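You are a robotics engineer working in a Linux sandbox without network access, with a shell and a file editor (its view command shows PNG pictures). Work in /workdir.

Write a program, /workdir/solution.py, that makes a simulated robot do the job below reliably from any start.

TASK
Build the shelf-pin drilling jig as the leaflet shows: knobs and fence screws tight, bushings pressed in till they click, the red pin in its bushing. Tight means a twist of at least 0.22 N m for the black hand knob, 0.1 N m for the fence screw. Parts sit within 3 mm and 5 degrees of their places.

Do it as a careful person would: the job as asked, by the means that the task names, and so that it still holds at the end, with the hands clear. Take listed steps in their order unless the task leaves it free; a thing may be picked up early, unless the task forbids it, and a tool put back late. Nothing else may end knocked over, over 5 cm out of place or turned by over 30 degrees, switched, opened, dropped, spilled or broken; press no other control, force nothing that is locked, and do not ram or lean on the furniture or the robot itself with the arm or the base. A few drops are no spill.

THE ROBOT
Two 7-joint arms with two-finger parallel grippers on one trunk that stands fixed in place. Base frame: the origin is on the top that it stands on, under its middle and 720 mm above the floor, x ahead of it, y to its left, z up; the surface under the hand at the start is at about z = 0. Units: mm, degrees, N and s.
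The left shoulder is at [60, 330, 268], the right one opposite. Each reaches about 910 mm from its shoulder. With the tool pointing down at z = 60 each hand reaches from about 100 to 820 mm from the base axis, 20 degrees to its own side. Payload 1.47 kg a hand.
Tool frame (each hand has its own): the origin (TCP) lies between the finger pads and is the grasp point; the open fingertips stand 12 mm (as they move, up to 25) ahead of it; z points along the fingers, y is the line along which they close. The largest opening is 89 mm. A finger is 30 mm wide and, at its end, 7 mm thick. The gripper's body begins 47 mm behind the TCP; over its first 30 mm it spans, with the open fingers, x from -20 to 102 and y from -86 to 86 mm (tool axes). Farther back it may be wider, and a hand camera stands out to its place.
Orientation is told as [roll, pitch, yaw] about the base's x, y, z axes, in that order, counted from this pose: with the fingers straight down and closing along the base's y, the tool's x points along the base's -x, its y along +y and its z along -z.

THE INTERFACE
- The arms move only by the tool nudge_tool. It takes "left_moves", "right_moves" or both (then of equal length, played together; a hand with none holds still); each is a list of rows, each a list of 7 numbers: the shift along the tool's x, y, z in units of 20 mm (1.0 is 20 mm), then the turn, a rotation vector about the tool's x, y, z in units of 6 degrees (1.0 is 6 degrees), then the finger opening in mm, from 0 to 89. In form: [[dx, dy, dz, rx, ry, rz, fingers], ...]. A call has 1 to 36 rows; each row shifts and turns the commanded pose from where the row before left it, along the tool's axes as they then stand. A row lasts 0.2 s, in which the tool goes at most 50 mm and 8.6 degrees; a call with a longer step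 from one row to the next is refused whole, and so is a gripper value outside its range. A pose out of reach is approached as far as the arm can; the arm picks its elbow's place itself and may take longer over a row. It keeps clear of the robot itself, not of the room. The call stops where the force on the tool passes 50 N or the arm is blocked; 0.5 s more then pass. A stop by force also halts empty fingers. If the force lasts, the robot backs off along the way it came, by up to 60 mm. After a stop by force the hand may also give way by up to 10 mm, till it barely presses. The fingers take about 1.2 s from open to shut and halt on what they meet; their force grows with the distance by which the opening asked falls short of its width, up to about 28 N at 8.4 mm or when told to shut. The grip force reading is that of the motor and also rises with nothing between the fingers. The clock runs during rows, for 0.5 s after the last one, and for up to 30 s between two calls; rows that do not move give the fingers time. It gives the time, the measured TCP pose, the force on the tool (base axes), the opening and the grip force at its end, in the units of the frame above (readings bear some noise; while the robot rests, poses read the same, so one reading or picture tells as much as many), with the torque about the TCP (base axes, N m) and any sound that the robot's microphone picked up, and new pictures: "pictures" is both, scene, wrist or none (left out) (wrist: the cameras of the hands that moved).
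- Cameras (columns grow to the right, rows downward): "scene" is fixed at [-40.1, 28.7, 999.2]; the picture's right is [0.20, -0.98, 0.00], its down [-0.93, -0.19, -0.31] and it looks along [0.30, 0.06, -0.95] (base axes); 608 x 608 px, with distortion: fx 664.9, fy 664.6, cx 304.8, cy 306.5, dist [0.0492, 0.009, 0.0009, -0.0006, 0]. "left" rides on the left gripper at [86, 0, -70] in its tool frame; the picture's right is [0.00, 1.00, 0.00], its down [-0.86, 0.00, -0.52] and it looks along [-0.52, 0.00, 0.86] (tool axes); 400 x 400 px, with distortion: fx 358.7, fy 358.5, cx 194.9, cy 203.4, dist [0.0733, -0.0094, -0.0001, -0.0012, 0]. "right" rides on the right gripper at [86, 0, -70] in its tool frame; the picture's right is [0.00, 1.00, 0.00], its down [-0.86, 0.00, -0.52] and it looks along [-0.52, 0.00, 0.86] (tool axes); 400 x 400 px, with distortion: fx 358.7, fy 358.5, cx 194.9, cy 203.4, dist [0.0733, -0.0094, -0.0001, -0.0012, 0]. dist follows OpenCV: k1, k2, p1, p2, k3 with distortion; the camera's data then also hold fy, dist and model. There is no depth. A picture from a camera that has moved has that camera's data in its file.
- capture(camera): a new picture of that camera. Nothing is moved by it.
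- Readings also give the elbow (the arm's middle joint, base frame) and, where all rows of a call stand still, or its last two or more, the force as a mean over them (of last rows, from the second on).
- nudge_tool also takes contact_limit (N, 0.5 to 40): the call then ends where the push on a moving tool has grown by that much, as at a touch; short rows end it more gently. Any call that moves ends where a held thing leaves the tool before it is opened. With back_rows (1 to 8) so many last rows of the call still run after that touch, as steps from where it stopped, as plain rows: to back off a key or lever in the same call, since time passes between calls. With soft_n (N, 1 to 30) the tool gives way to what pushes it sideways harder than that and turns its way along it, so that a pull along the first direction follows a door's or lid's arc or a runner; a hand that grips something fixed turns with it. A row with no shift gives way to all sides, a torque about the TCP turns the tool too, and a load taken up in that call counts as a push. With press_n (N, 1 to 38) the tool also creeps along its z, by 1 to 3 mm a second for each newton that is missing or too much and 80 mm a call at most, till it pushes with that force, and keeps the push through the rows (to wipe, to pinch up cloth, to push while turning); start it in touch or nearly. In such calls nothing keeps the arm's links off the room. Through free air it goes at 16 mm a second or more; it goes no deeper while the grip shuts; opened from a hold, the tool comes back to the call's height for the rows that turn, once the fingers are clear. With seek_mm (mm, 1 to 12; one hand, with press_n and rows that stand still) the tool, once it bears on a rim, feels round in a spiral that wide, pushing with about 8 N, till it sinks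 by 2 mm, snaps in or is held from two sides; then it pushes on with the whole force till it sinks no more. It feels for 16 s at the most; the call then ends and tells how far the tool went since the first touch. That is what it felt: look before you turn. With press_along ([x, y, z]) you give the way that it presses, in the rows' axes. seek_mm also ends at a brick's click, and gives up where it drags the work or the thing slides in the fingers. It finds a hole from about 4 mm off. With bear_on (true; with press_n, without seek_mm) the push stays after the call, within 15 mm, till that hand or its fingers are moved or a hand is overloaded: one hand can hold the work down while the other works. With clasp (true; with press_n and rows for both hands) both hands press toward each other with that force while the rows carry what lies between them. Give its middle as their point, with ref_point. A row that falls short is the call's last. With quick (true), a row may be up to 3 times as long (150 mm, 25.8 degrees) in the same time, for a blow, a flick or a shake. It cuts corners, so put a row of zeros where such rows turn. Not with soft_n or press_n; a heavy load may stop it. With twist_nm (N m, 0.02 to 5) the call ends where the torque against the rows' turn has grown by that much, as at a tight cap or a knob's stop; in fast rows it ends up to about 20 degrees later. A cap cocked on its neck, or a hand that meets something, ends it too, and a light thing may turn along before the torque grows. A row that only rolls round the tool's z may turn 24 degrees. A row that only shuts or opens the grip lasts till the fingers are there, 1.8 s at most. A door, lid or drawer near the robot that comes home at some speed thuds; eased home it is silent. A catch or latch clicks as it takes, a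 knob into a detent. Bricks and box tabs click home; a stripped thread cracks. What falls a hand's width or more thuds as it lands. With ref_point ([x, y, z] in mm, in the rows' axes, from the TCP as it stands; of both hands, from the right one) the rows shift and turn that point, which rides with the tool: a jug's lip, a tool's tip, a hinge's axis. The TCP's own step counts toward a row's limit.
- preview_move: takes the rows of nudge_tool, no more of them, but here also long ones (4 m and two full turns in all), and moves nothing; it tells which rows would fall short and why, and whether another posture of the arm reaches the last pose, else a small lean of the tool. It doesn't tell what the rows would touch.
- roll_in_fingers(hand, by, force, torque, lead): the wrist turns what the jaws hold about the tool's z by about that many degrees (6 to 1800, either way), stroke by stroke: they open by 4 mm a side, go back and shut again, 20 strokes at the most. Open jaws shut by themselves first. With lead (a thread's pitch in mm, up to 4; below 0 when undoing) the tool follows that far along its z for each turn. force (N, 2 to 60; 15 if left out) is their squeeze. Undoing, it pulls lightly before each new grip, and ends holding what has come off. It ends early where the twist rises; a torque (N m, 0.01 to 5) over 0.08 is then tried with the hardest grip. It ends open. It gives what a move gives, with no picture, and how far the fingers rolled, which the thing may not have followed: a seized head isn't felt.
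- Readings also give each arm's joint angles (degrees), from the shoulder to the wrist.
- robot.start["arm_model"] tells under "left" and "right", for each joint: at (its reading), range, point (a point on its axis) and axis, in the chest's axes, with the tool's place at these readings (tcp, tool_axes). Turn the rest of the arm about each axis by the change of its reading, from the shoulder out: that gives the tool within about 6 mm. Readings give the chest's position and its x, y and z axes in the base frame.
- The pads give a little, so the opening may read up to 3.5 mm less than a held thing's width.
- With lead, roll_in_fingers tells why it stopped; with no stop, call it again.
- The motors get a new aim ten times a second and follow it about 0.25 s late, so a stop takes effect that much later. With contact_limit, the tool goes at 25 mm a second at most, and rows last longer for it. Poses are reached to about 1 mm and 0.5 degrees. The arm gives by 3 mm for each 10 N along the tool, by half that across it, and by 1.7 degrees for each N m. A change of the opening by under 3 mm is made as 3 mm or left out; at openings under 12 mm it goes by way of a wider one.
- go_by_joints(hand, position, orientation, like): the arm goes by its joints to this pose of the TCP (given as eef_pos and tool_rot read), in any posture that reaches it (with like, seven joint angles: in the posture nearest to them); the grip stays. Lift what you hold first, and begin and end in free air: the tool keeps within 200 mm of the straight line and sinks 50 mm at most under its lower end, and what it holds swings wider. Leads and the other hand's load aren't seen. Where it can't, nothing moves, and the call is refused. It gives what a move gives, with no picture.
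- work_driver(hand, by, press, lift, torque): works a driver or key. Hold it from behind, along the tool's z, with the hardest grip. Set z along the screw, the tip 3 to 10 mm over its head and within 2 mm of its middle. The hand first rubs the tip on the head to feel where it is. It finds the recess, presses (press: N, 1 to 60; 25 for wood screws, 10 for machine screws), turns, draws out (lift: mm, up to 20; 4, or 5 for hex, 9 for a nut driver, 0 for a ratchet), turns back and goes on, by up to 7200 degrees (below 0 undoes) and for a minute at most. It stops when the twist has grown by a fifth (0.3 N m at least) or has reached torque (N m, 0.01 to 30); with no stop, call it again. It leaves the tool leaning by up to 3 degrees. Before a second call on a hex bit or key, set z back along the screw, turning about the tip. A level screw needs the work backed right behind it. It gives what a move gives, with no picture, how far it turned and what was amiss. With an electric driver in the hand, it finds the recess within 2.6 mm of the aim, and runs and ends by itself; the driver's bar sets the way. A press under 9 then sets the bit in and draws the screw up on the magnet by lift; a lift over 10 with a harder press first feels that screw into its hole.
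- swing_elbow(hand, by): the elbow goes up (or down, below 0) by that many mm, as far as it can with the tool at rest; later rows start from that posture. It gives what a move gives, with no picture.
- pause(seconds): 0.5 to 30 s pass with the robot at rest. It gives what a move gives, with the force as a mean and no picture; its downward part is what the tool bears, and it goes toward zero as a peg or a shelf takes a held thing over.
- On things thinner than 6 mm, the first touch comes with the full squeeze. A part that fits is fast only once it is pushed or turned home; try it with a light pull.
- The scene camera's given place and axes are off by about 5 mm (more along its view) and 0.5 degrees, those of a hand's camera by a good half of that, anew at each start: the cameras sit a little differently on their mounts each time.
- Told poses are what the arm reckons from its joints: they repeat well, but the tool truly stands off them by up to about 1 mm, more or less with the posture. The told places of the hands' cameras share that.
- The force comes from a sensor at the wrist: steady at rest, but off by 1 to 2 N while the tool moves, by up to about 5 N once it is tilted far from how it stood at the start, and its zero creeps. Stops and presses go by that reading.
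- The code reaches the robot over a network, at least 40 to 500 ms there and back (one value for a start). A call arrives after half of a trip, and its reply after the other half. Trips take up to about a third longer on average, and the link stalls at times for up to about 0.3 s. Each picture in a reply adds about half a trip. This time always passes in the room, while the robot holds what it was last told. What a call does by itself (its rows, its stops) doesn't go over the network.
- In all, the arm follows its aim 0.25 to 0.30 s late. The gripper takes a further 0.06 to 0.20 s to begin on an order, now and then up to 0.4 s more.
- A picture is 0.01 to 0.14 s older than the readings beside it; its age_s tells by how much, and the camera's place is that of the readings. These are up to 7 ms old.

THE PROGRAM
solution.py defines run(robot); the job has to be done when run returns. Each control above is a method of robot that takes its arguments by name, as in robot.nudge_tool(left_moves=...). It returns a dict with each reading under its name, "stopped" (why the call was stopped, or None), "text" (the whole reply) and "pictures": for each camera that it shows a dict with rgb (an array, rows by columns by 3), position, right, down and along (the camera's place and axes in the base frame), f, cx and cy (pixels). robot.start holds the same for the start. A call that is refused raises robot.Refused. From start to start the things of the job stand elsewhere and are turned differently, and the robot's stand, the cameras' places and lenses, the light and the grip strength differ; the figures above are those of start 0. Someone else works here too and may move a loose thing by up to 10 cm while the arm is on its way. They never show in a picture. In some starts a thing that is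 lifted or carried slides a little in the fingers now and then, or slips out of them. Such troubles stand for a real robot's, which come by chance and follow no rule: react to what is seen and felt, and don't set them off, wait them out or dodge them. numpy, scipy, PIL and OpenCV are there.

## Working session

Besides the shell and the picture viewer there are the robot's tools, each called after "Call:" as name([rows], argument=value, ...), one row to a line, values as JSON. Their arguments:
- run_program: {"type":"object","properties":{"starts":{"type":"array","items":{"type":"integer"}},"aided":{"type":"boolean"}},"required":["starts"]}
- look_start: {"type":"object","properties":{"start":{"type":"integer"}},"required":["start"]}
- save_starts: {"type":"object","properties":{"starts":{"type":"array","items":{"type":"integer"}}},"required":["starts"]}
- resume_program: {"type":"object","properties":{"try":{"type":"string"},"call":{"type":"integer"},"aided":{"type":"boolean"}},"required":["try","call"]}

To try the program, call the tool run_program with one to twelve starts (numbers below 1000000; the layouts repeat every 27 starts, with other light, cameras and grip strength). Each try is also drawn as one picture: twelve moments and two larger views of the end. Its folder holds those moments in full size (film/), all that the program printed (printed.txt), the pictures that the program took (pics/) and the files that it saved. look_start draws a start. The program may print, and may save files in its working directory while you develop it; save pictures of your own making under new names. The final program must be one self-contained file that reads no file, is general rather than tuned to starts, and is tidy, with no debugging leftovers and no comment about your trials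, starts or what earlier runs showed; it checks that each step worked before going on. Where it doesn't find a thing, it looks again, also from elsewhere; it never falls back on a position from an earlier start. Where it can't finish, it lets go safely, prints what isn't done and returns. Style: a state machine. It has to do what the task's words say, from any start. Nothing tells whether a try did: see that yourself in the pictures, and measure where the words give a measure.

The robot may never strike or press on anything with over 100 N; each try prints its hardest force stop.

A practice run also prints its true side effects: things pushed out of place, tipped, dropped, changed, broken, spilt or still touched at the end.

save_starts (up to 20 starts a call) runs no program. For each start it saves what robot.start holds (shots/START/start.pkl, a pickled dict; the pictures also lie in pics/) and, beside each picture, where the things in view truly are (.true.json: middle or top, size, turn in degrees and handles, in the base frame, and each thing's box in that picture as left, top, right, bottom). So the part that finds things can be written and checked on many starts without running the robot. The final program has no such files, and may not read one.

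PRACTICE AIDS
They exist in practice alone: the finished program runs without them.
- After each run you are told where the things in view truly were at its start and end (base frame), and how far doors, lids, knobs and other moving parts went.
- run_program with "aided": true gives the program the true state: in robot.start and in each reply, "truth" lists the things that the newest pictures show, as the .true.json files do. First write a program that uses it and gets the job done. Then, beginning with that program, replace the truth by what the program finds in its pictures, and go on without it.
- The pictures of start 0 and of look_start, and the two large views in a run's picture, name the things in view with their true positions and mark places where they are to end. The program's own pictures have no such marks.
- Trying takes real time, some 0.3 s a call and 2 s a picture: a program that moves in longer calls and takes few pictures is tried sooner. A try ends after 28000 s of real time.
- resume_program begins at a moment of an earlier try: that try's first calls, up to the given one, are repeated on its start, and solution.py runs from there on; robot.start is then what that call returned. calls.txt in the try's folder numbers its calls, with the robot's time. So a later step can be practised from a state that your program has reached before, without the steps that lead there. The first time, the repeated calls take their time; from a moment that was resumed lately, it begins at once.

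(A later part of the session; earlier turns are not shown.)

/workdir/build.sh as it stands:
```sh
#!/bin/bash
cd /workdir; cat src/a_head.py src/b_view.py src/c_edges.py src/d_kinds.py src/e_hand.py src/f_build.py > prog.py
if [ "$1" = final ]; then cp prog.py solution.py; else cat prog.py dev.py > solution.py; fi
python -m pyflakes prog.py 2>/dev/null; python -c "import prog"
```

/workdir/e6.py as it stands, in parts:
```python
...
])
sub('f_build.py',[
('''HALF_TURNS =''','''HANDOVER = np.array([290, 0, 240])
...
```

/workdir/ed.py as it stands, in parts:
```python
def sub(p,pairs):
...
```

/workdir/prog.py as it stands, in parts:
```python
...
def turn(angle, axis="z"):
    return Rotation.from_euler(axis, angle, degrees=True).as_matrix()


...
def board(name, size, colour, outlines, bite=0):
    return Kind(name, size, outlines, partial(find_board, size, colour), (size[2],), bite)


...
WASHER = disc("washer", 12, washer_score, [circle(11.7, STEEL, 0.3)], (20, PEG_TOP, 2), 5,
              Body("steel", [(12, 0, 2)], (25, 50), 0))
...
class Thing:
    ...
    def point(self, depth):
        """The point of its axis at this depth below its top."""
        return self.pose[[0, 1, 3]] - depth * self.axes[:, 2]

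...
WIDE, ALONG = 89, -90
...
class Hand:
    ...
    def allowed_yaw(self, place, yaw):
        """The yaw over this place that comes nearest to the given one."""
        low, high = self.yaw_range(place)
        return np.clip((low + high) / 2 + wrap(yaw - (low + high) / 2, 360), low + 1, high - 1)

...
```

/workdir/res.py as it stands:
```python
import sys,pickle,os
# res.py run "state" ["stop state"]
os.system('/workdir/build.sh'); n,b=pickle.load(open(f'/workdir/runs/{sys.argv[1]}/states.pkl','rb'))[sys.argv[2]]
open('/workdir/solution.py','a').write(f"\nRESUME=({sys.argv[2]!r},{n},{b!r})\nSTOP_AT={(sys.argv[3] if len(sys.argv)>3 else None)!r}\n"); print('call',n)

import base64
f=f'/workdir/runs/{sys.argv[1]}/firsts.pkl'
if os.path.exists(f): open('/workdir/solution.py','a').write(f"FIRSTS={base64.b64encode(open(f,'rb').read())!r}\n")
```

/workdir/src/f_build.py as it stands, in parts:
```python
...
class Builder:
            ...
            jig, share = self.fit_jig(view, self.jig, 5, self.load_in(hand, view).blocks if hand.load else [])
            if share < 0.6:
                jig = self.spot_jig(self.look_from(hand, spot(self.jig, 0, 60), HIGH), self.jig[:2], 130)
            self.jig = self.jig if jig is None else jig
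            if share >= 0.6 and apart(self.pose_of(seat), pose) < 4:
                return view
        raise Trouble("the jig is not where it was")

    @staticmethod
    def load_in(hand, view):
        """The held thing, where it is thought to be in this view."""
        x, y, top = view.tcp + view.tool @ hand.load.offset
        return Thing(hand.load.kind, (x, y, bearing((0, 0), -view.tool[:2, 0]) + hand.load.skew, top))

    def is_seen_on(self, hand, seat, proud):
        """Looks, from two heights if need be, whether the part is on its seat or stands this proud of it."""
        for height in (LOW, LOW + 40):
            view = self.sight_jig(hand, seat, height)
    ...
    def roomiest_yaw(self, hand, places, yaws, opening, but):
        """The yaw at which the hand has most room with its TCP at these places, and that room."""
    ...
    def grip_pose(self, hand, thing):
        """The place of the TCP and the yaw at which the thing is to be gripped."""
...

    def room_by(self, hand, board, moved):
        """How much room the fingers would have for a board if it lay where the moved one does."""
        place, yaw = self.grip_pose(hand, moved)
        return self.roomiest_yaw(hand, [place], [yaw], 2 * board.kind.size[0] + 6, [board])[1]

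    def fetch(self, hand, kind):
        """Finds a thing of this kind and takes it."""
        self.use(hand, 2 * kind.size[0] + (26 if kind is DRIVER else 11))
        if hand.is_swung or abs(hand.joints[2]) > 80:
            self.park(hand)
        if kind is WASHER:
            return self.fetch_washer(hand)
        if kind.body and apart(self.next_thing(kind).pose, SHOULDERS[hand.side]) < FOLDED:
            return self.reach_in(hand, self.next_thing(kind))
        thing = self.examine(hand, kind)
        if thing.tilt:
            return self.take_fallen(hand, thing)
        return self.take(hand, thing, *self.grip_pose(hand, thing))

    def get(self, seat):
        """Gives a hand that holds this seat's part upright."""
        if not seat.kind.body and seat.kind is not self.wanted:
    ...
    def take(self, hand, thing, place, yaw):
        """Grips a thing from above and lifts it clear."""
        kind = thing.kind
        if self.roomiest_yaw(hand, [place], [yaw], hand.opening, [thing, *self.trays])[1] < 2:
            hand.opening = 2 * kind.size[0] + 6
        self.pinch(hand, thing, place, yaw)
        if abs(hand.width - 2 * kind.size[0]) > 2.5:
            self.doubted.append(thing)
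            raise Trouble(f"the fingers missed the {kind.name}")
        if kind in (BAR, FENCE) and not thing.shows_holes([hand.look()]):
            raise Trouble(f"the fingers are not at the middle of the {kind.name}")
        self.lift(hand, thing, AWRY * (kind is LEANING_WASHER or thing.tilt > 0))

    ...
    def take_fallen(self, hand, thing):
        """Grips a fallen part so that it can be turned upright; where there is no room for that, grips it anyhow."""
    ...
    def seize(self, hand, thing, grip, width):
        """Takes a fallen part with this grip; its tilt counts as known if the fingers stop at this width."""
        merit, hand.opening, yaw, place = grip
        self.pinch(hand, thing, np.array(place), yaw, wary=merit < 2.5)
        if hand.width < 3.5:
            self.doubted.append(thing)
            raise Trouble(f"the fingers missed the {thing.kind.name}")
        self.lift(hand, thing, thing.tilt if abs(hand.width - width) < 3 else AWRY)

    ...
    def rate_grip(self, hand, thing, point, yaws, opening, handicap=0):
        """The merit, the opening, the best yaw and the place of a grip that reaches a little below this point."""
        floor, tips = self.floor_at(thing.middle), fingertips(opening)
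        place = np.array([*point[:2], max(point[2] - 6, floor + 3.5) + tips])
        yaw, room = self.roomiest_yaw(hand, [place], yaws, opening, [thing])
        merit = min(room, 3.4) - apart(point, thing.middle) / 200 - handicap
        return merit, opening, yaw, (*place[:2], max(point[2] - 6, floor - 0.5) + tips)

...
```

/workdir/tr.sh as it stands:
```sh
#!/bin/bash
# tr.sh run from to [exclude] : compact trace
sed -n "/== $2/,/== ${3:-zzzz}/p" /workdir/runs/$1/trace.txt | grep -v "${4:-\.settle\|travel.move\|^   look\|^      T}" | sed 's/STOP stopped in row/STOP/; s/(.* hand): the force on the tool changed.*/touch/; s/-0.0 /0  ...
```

```bash
cd /workdir; W=170 ./tr.sh 083_start431 "fit spacer 1" "fit guide" | head -90; cat dev.py
```

```text
== fit spacer 1 call 68 t 147.9
#70 165 r unwind.take_posture [301.1 -538.5 319.7] y-90.1 w 88.4 J[10 -36 -22]  
   find spacer [28, 29] [388.0 283.1 0 20.0] 0.75*1.00
#75 173 l settle.move [388.2 283.6 53.8] y-90.0 w 38.5 J[21 -14 -2]  
#76 176 l pinch.slide [387.8 284.0 31.7] y-90.1 w 38.5 J[21 -14 -0]  
#77 177 l pinch.grip [387.7 284.0 31.7] y-90.0 w 0 J[21 -14 -0]  
!! fit spacer 1 Trouble('the fingers missed the spacer')
#78 179 l free_hands.grip [387.7 284.0 31.7] y-90.0 w 9.9 J[21 -14 -0]  
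#79 182 l free_hands.slide [388.3 283.9 160.8] y-90.0 w 9.9 J[21 -13 -6]  
   find base [30] [270.5 59.2 -0.1 18.0] 1.00*0.80
#100 218 l unwind.take_posture [300.6 540.8 320.0] y-90.1 w 88.9 J[10 -36 -23]  
   find guide bar [34, 35] [380.1 46.0 -2.0 18.0] 0.85*0.84 [384.4 174.0 -1.8 18.0] 0.51*0.42
   find fence [34, 35] [430.0 81.9 1.0 20.0] 1.00*0.63 [485.1 23.6 -2.2 20.0] 0.49*0.74 [226.4 15.9 -0.1 20.0] 0.68*0.27 [316.6 15.3 0.1 20.0] 0.53*0.27 [316.5 127.9 0.1 
   find spacer [31, 32, 33, 34, 35] [350.7 382.9 0 20.0] 0.97*0.90 [358.1 345.6 0 20.0] 0.93*0.92
   find knob [31, 32, 33, 34, 35] [374.2 229.8 0 22.5] 1.00*1.00 [421.6 370.6 0 22.5] 1.00*1.00
   find bushing [31, 32, 33, 34, 35] [255.0 314.9 0 33.0] 1.00*1.00 [254.7 265.1 0 33.0] 0.98*1.00 [306.6 315.1 0 33.0] 0.98*1.00 [255.0 365.0 0 33.0] 0.98*1.00 [306.8 26
   find pin [40, 41] [305.4 -245.4 0 49.0] 0.89*0.98
   find washer [40, 41] [270.6 -186.3 0 20.0] 1.00*0.96 [253.7 -226.4 0 30.0] 1.00*0.95
   find screw [40, 41] [305.8 -145.6 0 38.0] 0.95*0.87 [306.0 -195.9 0 38.0] 0.86*0.83 [255.0 -164.8 0 38.0] 0.55*0.83 [285.4 -249.7 0 38.0] 0.50*0.58 [252.5 -229.2 0 38.
   find driver [40, 41] [403.0 -202.8 -0.7 226.0] 0.94*0.93
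   find spacer [31, 32, 33, 34, 35, 36, 37, 38, 39, 40, 41, 42, 43, 44] [350.7 383.0 0 20.0] 0.98*0.90 [358.1 345.7 0 20.0] 0.92*0.92
== fit spacer 1 call 112 t 236.4
#114 253 r unwind.take_posture [300.4 -540.5 319.0] y-90.0 w 88.4 J[11 -36 -24]  
   find spacer [45, 46, 47, 48] [350.3 382.6 0 20.0] 0.87*0.91
   find spacer [49, 50] [350.5 382.8 0 20.0] 0.91*0.91
#127 280 l settle.move [350.6 383.7 54.9] y-120.0 w 34.1 J[18 -32 -16]  
#128 282 l pinch.slide [351.0 383.6 48.8] y-120.0 w 34.1 J[19 -32 -15]  STOP 5 touch
#129 283 l pinch.slide [351.2 383.6 48.9] y-120.0 w 34.1 J[19 -32 -15]  STOP 2 touch
!! fit spacer 1 Trouble('the fingers do not get round the spacer')
#130 284 l free_hands.grip [351.2 383.5 48.8] y-120.0 w 44.0 J[19 -32 -15]  
#131 287 l free_hands.slide [350.8 383.5 160.1] y-120.0 w 44.0 J[14 -24 -16]  
   find base [51] [270.6 58.9 -0.1 18.0] 0.99*0.80
#152 323 l unwind.take_posture [300.2 540.6 319.5] y-89.8 w 88.9 J[10 -36 -23]  
   find guide bar [55, 56] [380.1 45.8 -2.0 18.0] 0.87*0.80
   find fence [55, 56] [429.9 81.6 1.0 20.0] 1.00*0.57 [485.2 23.7 -2.4 20.0] 0.56*0.74 [226.1 15.9 0 20.0] 0.72*0.28 [226.3 111.5 -0.1 20.0] 0.59*0.28 [315.9 122.6 0 20.
   find spacer [52, 53, 54, 55, 56] [358.1 345.4 0 20.0] 0.96*0.90 [350.6 383.1 0 20.0] 0.91*0.89
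   find knob [52, 53, 54, 55, 56] [421.7 370.6 0 22.5] 1.00*1.00 [374.2 229.7 0 22.5] 1.00*1.00
   find bushing [52, 53, 54, 55, 56] [254.7 365.0 0 33.0] 1.00*1.00 [254.8 315.0 0 33.0] 0.96*1.00 [306.8 364.8 0 33.0] 0.92*1.00 [306.7 264.7 0 33.0] 0.92*1.00 [255.0 26
   find pin [61, 62] [305.6 -245.1 0 49.0] 0.83*0.93
   find washer [61, 62] [253.8 -226.4 0 30.0] 1.00*0.95 [270.8 -186.2 0 20.0] 1.00*0.95
   find screw [61, 62] [306.0 -145.6 0 38.0] 1.00*0.86 [306.1 -195.9 0 38.0] 1.00*0.80 [255.1 -163.4 0 38.0] 0.64*0.80 [254.9 -228.7 0 38.0] 0.64*0.41 [273.2 -184.8 0 38.
   find driver [61, 62] [403.3 -202.5 -0.2 226.0] 1.00*0.93
   find spacer [52, 53, 54, 55, 56, 57, 58, 59, 60, 61, 62, 63, 64, 65] [358.2 345.5 0 20.0] 0.94*0.91 [350.7 383.0 0 20.0] 0.93*0.89
== fit spacer 1 call 164 t 341.2
#166 358 r unwind.take_posture [300.2 -539.7 321.0] y-90.1 w 88.4 J[10 -35 -23]  
   find spacer [66, 67, 68, 69] [357.9 345.2 0 20.0] 0.88*0.90
   find spacer [70, 71] [357.9 345.6 0 20.0] 0.76*0.93
#179 385 l settle.move [358.5 346.0 54.3] y-90.1 w 38.5 J[12 -17 -7]  
#182 390 l pinch.slide [358.1 346.5 40.5] y-90.1 w 38.5 J[13 -17 -6]  STOP 9 touch
#183 391 l pinch.slide [358.2 346.6 40.5] y-90.1 w 38.5 J[12 -17 -6]  STOP 3 touch
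!! fit spacer 1 Trouble('the fingers do not get round the spacer')
#184 392 l free_hands.grip [358.2 346.6 40.4] y-90.1 w 48.4 J[12 -17 -6]  
#185 396 l free_hands.slide [356.8 346.0 160.6] y-90.1 w 48.4 J[10 -13 -8]  
   find base [72] [270.4 59.5 -0.1 18.0] 0.99*0.82
#206 432 l unwind.take_posture [300.5 540.8 320.7] y-90.1 w 88.4 J[10 -36 -23]  
   find guide bar [76, 77] [380.1 45.8 -2.0 18.0] 0.87*0.84
   find fence [76, 77] [429.9 81.7 1.0 20.0] 1.00*0.64 [485.0 23.2 -2.4 20.0] 0.56*0.73 [226.5 15.6 -0.1 20.0] 0.68*0.27 [316.6 15.1 0 20.0] 0.52*0.27 [316.5 128.3 0 20.0
   find spacer [73, 74, 75, 76, 77] [350.8 383.1 0 20.0] 0.96*0.89 [358.3 345.7 0 20.0] 0.92*0.92
   find knob [73, 74, 75, 76, 77] [421.8 370.7 0 22.5] 1.00*1.00 [374.2 229.8 0 22.5] 0.99*1.00
   find bushing [73, 74, 75, 76, 77] [255.1 315.0 0 33.0] 1.00*1.00 [255.3 364.9 0 33.0] 0.98*1.00 [306.8 265.1 0 33.0] 0.98*1.00 [306.9 365.1 0 33.0] 0.98*1.00 [255.0 26
   find pin [82, 83] [305.5 -245.3 0 49.0] 0.86*0.97
   find washer [82, 83] [270.8 -186.2 0 20.0] 1.00*0.96 [254.0 -226.4 0 30.0] 0.98*0.95 [231.9 -74.6 0 30.0] 0.45*0.75
   find screw [82, 83] [305.9 -145.4 0 38.0] 0.95*0.85 [305.9 -195.4 0 38.0] 0.86*0.83 [256.9 -163.9 0 38.0] 0.55*0.79 [274.3 -186.5 0 38.0] 0.43*0.53 [253.7 -229.5 0 38.
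   find driver [82, 83] [403.5 -202.5 0.2 226.0] 0.99*0.93
   find spacer [73, 74, 75, 76, 77, 78, 79, 80, 81, 82, 83, 84, 85, 86] [350.9 383.1 0 20.0] 0.95*0.90 [358.3 345.7 0 20.0] 0.91*0.92
== fit spacer 1 call 218 t 450.5
#220 467 r unwind.take_posture [300.4 -538.5 319.8] y-89.9 w 88.4 J[10 -35 -23]  
   find spacer [87, 88, 89, 90] [350.4 382.6 0 20.0] 0.72*0.90
   find spacer [91, 92] [350.6 383.0 0 20.0] 0.83*0.90
#233 493 l settle.move [350.3 384.0 54.8] y-120.0 w 34.3 J[19 -33 -16]  
#235 496 l pinch.slide [350.2 383.9 48.6] y-119.9 F[-0.1 -0.3 1.5] w 34.3 J[20 -33 -15]  STOP 5 touch
#236 497 l pinch.slide [350.4 383.8 48.7] y-119.9 F[0.2 -0.4 1.0] w 34.3 J[20 -33 -14]  STOP 2 touch
!! fit spacer 1 Trouble('the fingers do not get round the spacer')
#237 498 l free_hands.grip [350.4 383.8 48.6] y-119.9 w 44.4 J[20 -33 -14]  
#238 502 l free_hands.slide [350.7 383.8 160.2] y-120.0 w 44.4 J[15 -25 -16]  
   find base [93] [270.3 59.0 -0.1 18.0] 0.99*0.81
#259 537 l unwind.take_posture [300.6 541.5 320.9] y-90.2 w 88.9 J[10 -36 -23]  
   find guide bar [97, 98] [380.1 45.8 -2.0 18.0] 0.87*0.84
   find fence [97, 98] [430.0 81.6 1.0 20.0] 1.00*0.64 [485.1 26.6 -2.2 20.0] 0.54*0.74 [226.4 15.4 -0.1 20.0] 0.69*0.27 [316.6 15.0 0.1 20.0] 0.53*0.27 [316.5 124.3 0.1 
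   find spacer [94, 95, 96, 97, 98] [350.9 382.8 0 20.0] 0.96*0.90 [358.4 345.5 0 20.0] 0.94*0.91
   find knob [94, 95, 96, 97, 98] [374.2 229.7 0 22.5] 1.00*1.00 [421.8 370.6 0 22.5] 1.00*1.00
   find bushing [94, 95, 96, 97, 98] [254.8 265.1 0 33.0] 1.00*1.00 [255.1 364.7 0 33.0] 1.00*1.00 [306.9 265.0 0 33.0] 1.00*1.00 [255.0 315.0 0 33.0] 0.96*1.00 [306.9 31
   find pin [103, 104] [305.3 -245.3 0 49.0] 0.89*0.96
   find washer [103, 104] [270.5 -186.2 0 20.0] 1.00*0.97 [253.7 -226.4 0 30.0] 0.99*0.96
   find screw [103, 104] [306.0 -195.8 0 38.0] 0.95*0.82 [305.6 -145.4 0 38.0] 0.91*0.85 [256.1 -164.1 0 38.0] 0.68*0.82 [273.7 -186.1 0 38.0] 0.55*0.52 [253.7 -229.3 0 3
   find driver [103, 104] [403.4 -202.6 0 226.0] 0.96*0.93
   find spacer [94, 95, 96, 97, 98, 99, 100, 101, 102, 103, 104, 105, 106, 107] [350.9 382.8 0 20.0] 0.97*0.90 [358.4 345.5 0 20.0] 0.91*0.92
== fit spacer 1 call 271 t 555.2
#273 571 r unwind.take_posture [300.1 -540.6 320.7] y-90.1 w 88.4 J[10 -36 -23]  
   find spacer [108, 109, 110, 111] [350.4 382.6 0 20.0] 0.86*0.91


# ======== development wrapper
import pickle as _pk, time as _time, traceback as _tb
_run=run
def run(robot):
    f=open('trace.txt','w'); G=globals(); S={'n':0,'t':0,'pic':0,'T':{}}; views=[]
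    def log(*a): print(*a,file=f,flush=True)
    def fm(a,d=1): return '['+' '.join(f'{x:.{d}f}' for x in np.ravel(a))+']'
    def truth(r):
        for t in r.get('truth',[]):
            key=(t['name'],tuple(t['centre']),t.get('tilt'))
            if key not in S['T']: S['T'][key]=1; log('      T',t['name'],t['centre'],t.get('yaw'),t.get('tilt'))
    class P:
        start=robot.start; Refused=robot.Refused
        def __getattr__(s,name):
            def call(**kw):
                r=getattr(robot,name)(**kw); S['n']+=1
                if name=='capture': S['pic']+=1; truth(r); return r
                if name=='preview_move': return r
                h='left' if 'left_moves' in kw else 'right' if 'right_moves' in kw else kw.get('hand'); S['t']=r['time_s']
                import sys; fr=sys._getframe(1); names=[]
                while fr and len(names)<3:
                    if fr.f_code.co_name not in('play','w','<lambda>','<listcomp>','follow','glide'): names.append(fr.f_code.co_name)
                    fr=fr.f_back
                log(f"#{S['n']} {r['time_s']:.0f} {h[0]} {names[1]}.{names[0]}",fm(r[h+'_eef_pos']),fm(r[h+'_tool_rot']),'F'+fm(r[h+'_contact_force']),'Tz%.2f'%r[h+'_wrist_torque'][2],'w',r[h+'_gripper_width'],'J'+fm(np.array(r[h+'_joint angles'])[[0,2,4]],0),r.get('heard',''),('STOP '+r['stopped'][:150]) if r['stopped'] else '')
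                known=('time_s','stopped','text','pictures','truth','heard','chest position','chest axes')
                extra={k:v for k,v in r.items() if k not in known and not k.startswith(('left','right','stop'))}
                if extra: log('      X',extra)
                if name=='work_driver' or (kw.get('twist_nm') and not r['stopped'] and r['time_s']-S.get('t0',0)<2.5): log(r['text'][:200],'...',r['text'][r['text'].find('chest axes'):])
                S['t0']=r['time_s']
                return r
            return call
    _look=Hand.look
    def look(h):
        v=_look(h); v.n=S['pic']; views.append(dict(n=v.n,call=S['n'],side=h.side,cor=h.correction,tcp=v.tcp,tool=v.tool,blocks=[tuple(b) for b in v.blocks],width=float(h.width),state=S.get('state'),load=h.load and (h.load.kind.name,h.load.offset,h.load.skew)))
        log('   look',v.n); return v
    Hand.look=look
    _fit=G['fit']
    def fit(vs,outlines,pose,*a,**k):
        p,q=_fit(vs,outlines,pose,*a,**k)
        import sys; fr=sys._getframe(1); n=fr.f_code.co_name
        if n=='measured': n=fr.f_locals['self'].kind.name+'/'+fr.f_back.f_code.co_name
        if n=='fit_jig': n=fr.f_back.f_code.co_name
        if n=='<genexpr>': n='held'
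        if not n.endswith(('find','<listcomp>','leaning_washer','spot_jig')): log('   fit',n,[v.n for v in vs],fm(p,2),'d',fm(p[:3]-np.array(pose[:3]),2),'%.2f'%q)
        return p,q
    G['fit']=fit
    _find=G['find']
    def find(kind,vs,*a,**k):
        T=_find(kind,vs,*a,**k); log('   find',kind.name,[v.n for v in vs],*['%s%s %.2f*%.2f'%(fm(t.pose),'L' if t.kind is LEANING_WASHER else '',t.share,t.score) for t in T[:8]]); return T
    G['find']=find
    _ff=G['fit_fallen']
    def fit_fallen(kind,vs,place,floor,step,blocks):
        t=_ff(kind,vs,place,floor,step,blocks)
        if t.score>0.35 or step<1: log('   fallen',kind.name,[v.n for v in vs] if step<1 else '',fm(t.middle),'head %.0f tilt %.0f q %.2f'%(t.pose[2],t.tilt,t.score))
        return t
    G['fit_fallen']=fit_fallen
    _cal=Hand.calibrate
    def cal(h,vs,c): _cal(h,vs,c); log('   cal',fm(c[:3]),fm(np.degrees(c[3:])),fm(h.bias,2),fm(h.lens_to_tcp,2))
    Hand.calibrate=cal
    _carry=Builder.carry_to; dropped=set()
    def carry_to(b,hand,seat):
        import zlib; name=S['state']; rng=np.random.default_rng([zlib.crc32(name.encode()),int(abs(b.bench[0]*1000+b.bench[1]*100)),SEED])
        p=max([v for k,v in DROP.items() if k in name]+[0])
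        if name not in dropped and rng.random()<p:
            dropped.add(name); log('   DROP',name); goal=b.pose_of(seat)[:2]
            hand.slide(LOW,30)
            path=hand.line([((*goal,LOW),hand.yaw)],40)[:8]; k=rng.integers(0,min(3,len(path))); rows=[]
            for i,(place,axes) in enumerate(path[:k+2]+path[:k+2][-1:]*6):
                rows.append([float(v) for v in (*(hand.axes.T@(place-hand.aim)/20),0,0,0,hand.load.width+9 if k<=i<k+3 else 0)]); hand.aim=place
            hand.note(b.robot.nudge_tool(**{f"{hand.side}_moves":rows}),True)
        return _carry(b,hand,seat)
    Builder.carry_to=carry_to
    import io as _io, base64 as _b64
    names={}
    for k,v in list(G.items()):
        if isinstance(v,(Kind,Seat)) or (isinstance(v,type) and k in ('Thing','Hand','Load','Block','Trouble','OutOfReach','Seat')): names[k]=v
        elif k.endswith('_SEATS'): names.update({f'{k}{i}':x for i,x in enumerate(v)})
    ids={id(v):k for k,v in names.items()}
    class Pk(_pk.Pickler):
        def persistent_id(s,o):
            if isinstance(o,View):
                if o.n not in firsts:
                    firsts[o.n]=({**o.picture,'rgb':cv2.imencode('.png',np.asarray(o.picture['rgb'],np.uint8))[1].tobytes()},o.tcp,o.tool,o.eye,o.axes); _pk.dump(firsts,open('firsts.pkl','wb'))
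                return ('view',o.n)
            return 'robot' if isinstance(o,P) else ids.get(id(o))
    firsts={}
    def unview(n):
        pic,tcp,tool,eye,axes=_pk.loads(_b64.b64decode(FIRSTS))[n]; pic['rgb']=cv2.imdecode(np.frombuffer(pic['rgb'],np.uint8),1)
        v=View(pic,np.zeros(6),tcp,tool,[]); v.eye,v.axes,v.n=eye,axes,n; return v
    class Up(_pk.Unpickler):
        def persistent_load(s,k): return S['P'] if k=='robot' else unview(k[1]) if isinstance(k,tuple) else names[k]
    def save(b,name):
        if b.troubles: name+='+%d'%len(b.troubles)
        for h in (b.left,b.right): h.reply={k:v for k,v in h.reply.items() if k not in ('pictures','truth','arm_model')}
        o=_io.BytesIO(); Pk(o).dump(b.__dict__); saved[name]=(S['n'],_b64.b64encode(o.getvalue()).decode()); _pk.dump(saved,open('states.pkl','wb'))
    saved={}
    if RESUME:
        S['n']=RESUME[1]; _init=Builder.__init__
        def init(b,r): _init(b,r); b.__dict__.update(Up(_io.BytesIO(_b64.b64decode(RESUME[2]))).load())
        Builder.__init__=init
    _states=Builder.states
    def states(b):
        A=_states(b); S['b']=b
        if RESUME: K=list(A); A={k:A[k] for k in K[K.index(RESUME[0].split('+')[0]):]}; '+' in RESUME[0] and dropped.add(RESUME[0].split('+')[0])
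        def wrapd(name,fn):
            def w():
                log('==',name,'call',S['n'],'t',S['t']); S['state']=name
                save(b,name)
                if name==STOP_AT: raise SystemExit
                if any(k in name for k in SKIP): return
                if DROP and len(b.troubles)>=5: log('!! GIVEUP',name); b.give_up(); return
                try: fn()
                except Exception as e: log('!!',name,repr(e)); raise
            return w
        return {k:wrapd(k,v) for k,v in A.items()}
    Builder.states=states
    truth(robot.start); t0=_time.process_time()
    S['P']=P()
    try: _run(S['P'])
    except SystemExit: pass
    except Exception: log(_tb.format_exc()); print(_tb.format_exc()[-600:])
    _pk.dump(views,open('views.pkl','wb')); print('calls',S['n'],'t',S['t'],'cpu %.0f'%(_time.process_time()-t0))
STOP_AT=None; RESUME=None; DROP={}; SEED=0; SKIP=()
```

```bash
cd /workdir; cat put.txt; echo; cat drop2.txt; sed -n 80,110p src/d_kinds.py; grep -h "pinch.slide" runs/083*/trace.txt | awk '{print $0}' | grep -o "w [0-9.]*" | awk '{printf "%d\n",$2+0.5}' | sort -n | uniq -c; cat ed.py
```

```text
# experiment: put parts down at chosen places as if they had fallen there
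_carry0=Builder.carry_to
PLACES={}
def _carry(b,hand,seat):
    if PLAN and seat.kind.name==PLAN[0][0] and seat not in PLACES:
        PLACES[seat]=1; _,how,a,c=PLAN.pop(0)
        if how=='col':
            column=(*SHOULDERS[hand.side],a); axes=turn(a-180)@DOWN@turn(-30,'y')
            b.travel(hand,(*spot(column,205,0),190),a-180); place=np.array([*spot(column,c,0),50.])
            hand.swing(place-70*axes[:,2],axes); hand.swing(place,axes)
        else: b.travel(hand,(a,c,75),hand.allowed_yaw((a,c),-180))
        b.let_go(hand); raise Trouble('the %s has slipped (put)'%seat.kind.name)
    return _carry0(b,hand,seat)
Builder.carry_to=_carry
Seat.__hash__=lambda s:id(s); Seat.__eq__=lambda s,o:s is o
SKIP=('washer','tighten','drive','driver','fence')
PLAN=[('spacer','col',20,120),('spacer','xy',-20,140),('knob','col',60,125),('bushing','col',-30,110),('bushing','col',45,110),('bushing','xy',30,560),('pin','col',10,120),('screw','col',-30,115)]


# experiment: let a board fall at chosen points of its way
_carry0=Builder.carry_to
def _carry(b,hand,seat):
    if PLAN and seat.kind.name==PLAN[0][0]:
        _,dx,dy,dyaw,z=PLAN.pop(0); b.troubles.clear()
        b.travel(hand,(*spot(b.jig,dx,dy),z),b.jig[2]+ALONG+dyaw)
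        load,hand.load=hand.load,None; hand.grip(load.width+9); hand.slide(LOW,30)
        hand.look()
        raise Trouble('the %s has slipped (put %s)'%(seat.kind.name,(dx,dy,dyaw,z)))
    return _carry0(b,hand,seat)
Builder.carry_to=_carry
        if self.tilt:
            x, y, half = abs(turn(self.tilt, "y")) @ (x, y, height / 2)
            return [box((*self.middle[:2], self.pose[2], self.middle[2] + half), (x, y, 2 * half))]
        return post(self.pose, self.pose[3], x, height) if self.is_round else [box(self.pose, self.kind.size)]

    def solids(self, margin=0):
        """Points on the rims of each of its cylinders, swollen by the margin."""
        axes = self.axes
        return [np.vstack([self.pose[[0, 1, 3]] + ((radius + margin) * UNIT_CIRCLE - (0, 0, depth)) @ axes.T
                           for depth in (upper - margin, lower + margin)])
                for radius, upper, lower in self.kind.body.cylinders]

    def brass_face(self, eye):
        """Points round that end of a knob's brass core which shows to this eye, if one does."""
        return [self.point(depth) + radius * UNIT_CIRCLE @ self.axes.T
                for radius, depth, way in ((7.6, 0, 1), (8.5, 22.5, -1))
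                if way * (eye - self.point(depth)) @ self.axes[:, 2] > 0]

    def measured(self, views, reach=4, blocks=()):
        pose, share = fit(views, self.kind.outlines, self.pose, reach, blocks, (1, 1, not self.is_round, 0))
        return Thing(self.kind, pose, self.score, share)

    def shows_holes(self, views):
        """Whether a board's holes show where they should; its sides do not tell where it lies lengthwise."""
        pose, share = fit(views, self.kind.outlines[1:], self.pose, 2)
        return share > 0.35 and apart(pose, self.pose) < 2.5


def find(kind, views, centre, half, pegs=(), least=0.5, hints=(), tops=()):
    """The things of this kind that the views show round this place, best first."""
    guesses = [Thing(kind, *guess) for top in tops or kind.tops for guess in kind.search(views, centre, half, top)]
     25 0
      1 1
      7 2
      4 3
      6 5
      5 9
      2 15
      1 21
     21 22
      5 23
     78 29
      3 30
      9 31
      3 32
     34 34
      1 38
     26 39
      7 40
      2 43
      1 45
     20 46
     11 47
     10 68
      1 69
def sub(p,pairs):
    p='/workdir/src/'+p; s=open(p).read()
    for a,b in pairs:
        if isinstance(a,tuple):
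            i=s.index(a[0]); j=s.index(a[1],i); s=s[:i]+b+s[j:]
        else:
            assert s.count(a)==1,(a,s.count(a)); s=s.replace(a,b)
    open(p,'w').write(s)
```

```bash
cd /workdir; cp -r src src_bak_1800; python - <<'E'
from ed import sub
sub('f_build.py',[
('''    def room_by(self, hand, board, moved):
        """How much room the fingers would have for a board if it lay where the moved one does."""
        place, yaw = self.grip_pose(hand, moved)
        return self.roomiest_yaw(hand, [place], [yaw], 2 * board.kind.size[0] + 6, [board])[1]
''','''    def room_by(self, hand, thing, moved):
        """How much room the fingers would have for a thing if it lay where the moved one does."""
        place, yaw = self.grip_pose(hand, moved)
        return self.roomiest_yaw(hand, [place], [yaw], 2 * thing.kind.size[0] + 6, [thing])[1]
'''),
('''            return self.take_fallen(hand, thing)
        return self.take(hand, thing, *self.grip_pose(hand, thing))
''','''            return self.take_fallen(hand, thing)
        if thing.is_round and self.room_by(hand, thing, thing) < 2:
            return self.take_hemmed_in(hand, thing)
        return self.take(hand, thing, *self.grip_pose(hand, thing))
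'''),
('''        kind = thing.kind
        if self.roomiest_yaw(hand, [place], [yaw], hand.opening, [thing, *self.trays])[1] < 2:
''','''        kind = thing.kind
        but = [thing, self.tray] if kind.size == WASHER.size else [thing]
        if self.roomiest_yaw(hand, [place], [yaw], hand.opening, but)[1] < 2.5:
'''),
('''    @staticmethod
    def pinch(''','''    def take_hemmed_in(self, hand, thing):
        """Grips a part that stands close to others off its middle or by its very top, to be set down in the open."""
        yaws = [hand.allowed_yaw(thing.middle, ALONG + angle) for angle in range(-90, 90, 10)]
        grips = [self.rate_grip(hand, thing, thing.point(depth - 6) + aside * turn(yaw)[:, 0], [yaw],
                                2 * thing.kind.size[0] + 5, 4 / depth)
                 for yaw in yaws for depth in (3.5, 5, 7) for aside in (-6, 0, 6)]
        self.seize(hand, thing, max(grips), np.inf)

    @staticmethod
    def pinch('''),
('"""Takes a fallen part with this grip; its tilt','"""Takes a part with this grip; its tilt'),
])
E
python res.py 083_start431 "fit spacer 1+1" "fit guide bar 1"
```

```text
call 112
```

Call:
resume_program(try="083_start431", call=112)

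```text
start 431: the program ran to its end; ended at 404 s after 77 calls; force stops 0; side effects: none; picture: runs/084_start431/film.png
truly, at the start (base frame, mm): jig base middle [270.0, 60.0, 37.0], turned -90.0 degrees; guide bar middle [380.0, 47.0, 9.0], turned -92.0 degrees; jig fence middle [429.0, 83.0, 10.0], turned -89.0 degrees; jig spacer middle [388.0, 284.0, 10.0], turned -80.0 degrees; fender washer middle [271.0, -185.0, 19.0], turned -93.0 degrees; jig spacer middle [350.0, 384.0, 10.0], turned -98.0 degrees; fender washer middle [254.0, -225.0, 29.0], turned -90.0 degrees; index pin middle [306.0, -245.0, 26.0], turned -90.0 degrees; drill bushing middle [254.0, 365.0, 21.0], turned -90.0 degrees; drill bushing middle [254.0, 315.0, 21.0], turned -90.0 degrees; drill bushing middle [254.0, 265.0, 21.0], turned -90.0 degrees; drill bushing middle [306.0, 365.0, 21.0], turned -90.0 degrees; drill bushing middle [306.0, 315.0, 21.0], turned -90.0 degrees; drill bushing middle [306.0, 265.0, 21.0], turned -90.0 degrees; black hand knob middle [373.0, 231.0, 11.0], turned -90.0 degrees; fence screw middle [306.0, -145.0, 21.0], turned -90.0 degrees
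truly, at the end (base frame, mm): jig base middle [270.0, 60.0, 37.0], turned -90.0 degrees; guide bar middle [380.0, 47.0, 9.0], turned -92.0 degrees; jig fence middle [429.0, 83.0, 10.0], turned -89.0 degrees; jig spacer middle [248.0, 184.0, 28.0], turned -2.0 degrees; fender washer middle [271.0, -185.0, 19.0], turned -93.0 degrees; jig spacer middle [248.0, -66.0, 28.0], turned 172.0 degrees; fender washer middle [254.0, -225.0, 29.0], turned -90.0 degrees; index pin middle [306.0, -245.0, 26.0], turned -90.0 degrees; drill bushing middle [254.0, 365.0, 21.0], turned -90.0 degrees; drill bushing middle [254.0, 265.0, 21.0], turned -90.0 degrees; drill bushing middle [306.0, 265.0, 21.0], turned -90.0 degrees; black hand knob middle [373.0, 231.0, 11.0], turned -90.0 degrees; fence screw middle [306.0, -145.0, 21.0], turned -90.0 degrees; black hand knob middle [421.0, 372.0, 11.0], turned -87.0 degrees; fence screw middle [306.0, -195.0, 21.0], turned -90.0 degrees; chest side middle [114.0, -661.0, 70.0], turned -90.0 degrees
calls 189 t 403.7 cpu 4
```

```bash
cd /workdir; W=170 ./tr.sh 084_start431 "fit spacer 1" "fit guide" | head -70
```

```text
== fit spacer 1 call 112 t 0
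#114 244 r unwind.take_posture [300.4 -540.3 318.8] y-90.0 w 88.4 J[10 -36 -23]  
   find spacer [1, 2, 3, 4] [350.4 382.6 0 20.0] 0.88*0.91
   find spacer [5, 6] [350.6 382.8 0 20.0] 0.90*0.91
#127 272 l settle.move [354.4 388.2 116.9] y-129.9 w 33.2 J[18 -32 -19]  
#128 280 l pinch.slide [354.7 388.2 44.8] y-129.8 w 33.2 J[22 -36 -14]  
#129 281 l pinch.slide [354.9 388.4 39.1] y-129.8 w 33.2 J[22 -37 -13]  
#130 282 l pinch.grip [354.9 388.4 38.1] y-129.8 w 27.9 J[23 -37 -13]  
#131 284 l lift.slide [354.8 388.2 63.8] y-129.8 w 27.9 J[20 -34 -16]  
#133 290 l present.swing [143.7 92.1 102.6] y139.9 w 27.9 J[72 -2 -1]  
#134 291 l present.swing [145.2 91.9 72.9] y140.4 w 27.9 J[71 -2 -1]  
#135 297 l set_down.slide [145.8 91.2 38.3] y140.3 w 27.9 J[71 -1 -1]  STOP 25 touch
#136 298 l let_go.grip [145.8 91.2 38.2] y140.3 w 36.7 J[71 -1 -1]  
#137 300 l let_go.slide [145.4 91.7 58.8] y140.3 w 36.7 J[71 -1 -1]  
#138 301 l let_go.slide [145.2 91.3 159.4] y140.3 w 36.7 J[70 0 -0]  
   find spacer [7, 8, 9, 10] [141.1 94.5 0 20.0] 0.87*1.00
   find spacer [11, 12] [141.2 94.7 0 20.0] 0.93*1.00
#152 336 l settle.move [141.0 94.9 54.3] y-89.8 w 40.0 J[63 10 8]  
#155 341 l pinch.slide [141.5 95.3 31.7] y-90.3 w 40.0 J[63 11 8]  
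#156 343 l pinch.grip [141.5 95.3 31.8] y-90.3 w 27.5 J[63 11 8]  
#157 345 l lift.slide [141.3 95.6 56.9] y-90.3 w 27.5 J[65 8 6]  
   fit sight_jig [13] [270.36 58.82 0.01 18.00] d [-0.18 -0.37 0.08] 1.00
   fit sight_jig [13] [270.36 58.82 0.00 18.00] d [0.00 -0.00 -0.00] 1.00
   fit held [13] [249.29 -65.70 0.37 148.78] d [0.41 0.00 0.00] 0.82
   fit held [13] [249.26 -65.70 0.37 148.78] d [0.39 0.00 0.00] 0.84
   fit held [13] [250.22 -65.70 0.37 140.17] d [1.35 0.00 0.00] 0.20
#160 350 l settle.move [248.0 -65.6 115.8] y-89.8 w 27.5 J[57 8 -1]  
#161 355 l insert.slide [248.0 -65.4 98.7] y-89.8 w 27.5 J[57 8 -1]  
#162 359 l insert.slide [248.2 -65.8 49.7] y-89.8 w 27.5 J[57 7 -3]  STOP 19 touch
#163 360 l let_go.grip [248.2 -65.8 49.6] y-89.8 w 36.7 J[57 7 -3]  
#164 362 l let_go.slide [247.9 -65.3 69.9] y-89.9 w 36.7 J[57 8 -2]  
#165 363 l let_go.slide [247.5 -64.8 159.8] y-89.9 w 36.7 J[56 8 0]  
   fit sight_jig [14] [270.60 58.52 -0.05 18.00] d [0.24 -0.29 -0.05] 0.98
   fit sight_jig [14] [270.60 58.52 -0.05 18.00] d [0.00 -0.00 0.00] 0.98
   fit spacer/is_seen_on [14] [248.89 -66.81 -0.05 38.00] d [0.38 -0.35 0.00] 0.74
== fit spacer 2 call 167 t 364.6
   find spacer [15, 16] [357.8 345.4 0 20.0] 0.89*1.00
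#172 373 l settle.move [357.9 346.0 54.2] y-170.1 w 39.6 J[46 -55 -29]  
#173 376 l pinch.slide [358.4 345.7 31.2] y-170.2 w 39.6 J[51 -59 -23]  
#174 377 l pinch.grip [358.5 345.7 31.3] y-170.1 w 27.9 J[51 -59 -23]  
#175 380 l lift.slide [358.4 345.8 56.9] y-170.1 w 27.9 J[45 -54 -29]  
   fit sight_jig [17] [270.14 59.24 -0.12 18.00] d [-0.47 0.72 -0.08] 1.00
   fit sight_jig [17] [270.14 59.24 -0.12 18.00] d [-0.00 -0.00 -0.00] 1.00
   fit held [17] [247.85 183.85 80.01 149.01] d [0.00 0.00 0.00] 0.00
   fit held [17] [247.94 183.85 80.01 140.33] d [0.08 -0.00 0.00] 0.79
   fit held [17] [247.91 183.85 80.01 140.31] d [0.06 -0.00 0.00] 0.82
#178 385 l settle.move [248.1 186.3 124.5] y-90.1 w 27.9 J[36 2 2]  
#183 394 l insert.slide [247.7 185.5 107.8] y-90.1 w 27.9 J[36 3 2]  
#184 398 l insert.slide [248.2 185.2 59.6] y-90.1 w 27.9 J[35 4 3]  STOP 19 touch
#185 400 l let_go.grip [248.3 185.2 59.5] y-90.1 w 36.7 J[35 4 3]  
#186 401 l let_go.slide [247.8 185.3 79.1] y-90.1 w 36.7 J[35 4 3]  
#187 403 l let_go.slide [248.3 185.4 160.5] y-90.1 w 36.7 J[34 4 3]  
   fit sight_jig [18] [270.15 58.88 -0.14 18.00] d [0.02 -0.36 -0.01] 1.00
   fit sight_jig [18] [270.15 58.88 -0.13 18.00] d [0.00 0.00 0.00] 1.00
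   fit spacer/is_seen_on [18] [249.16 183.23 -0.13 38.00] d [0.71 -0.70 0.00] 0.74
== fit guide bar 1 call 189 t 403.7
```

```bash
cd /workdir; ./build.sh
```

```text
(no output)
```

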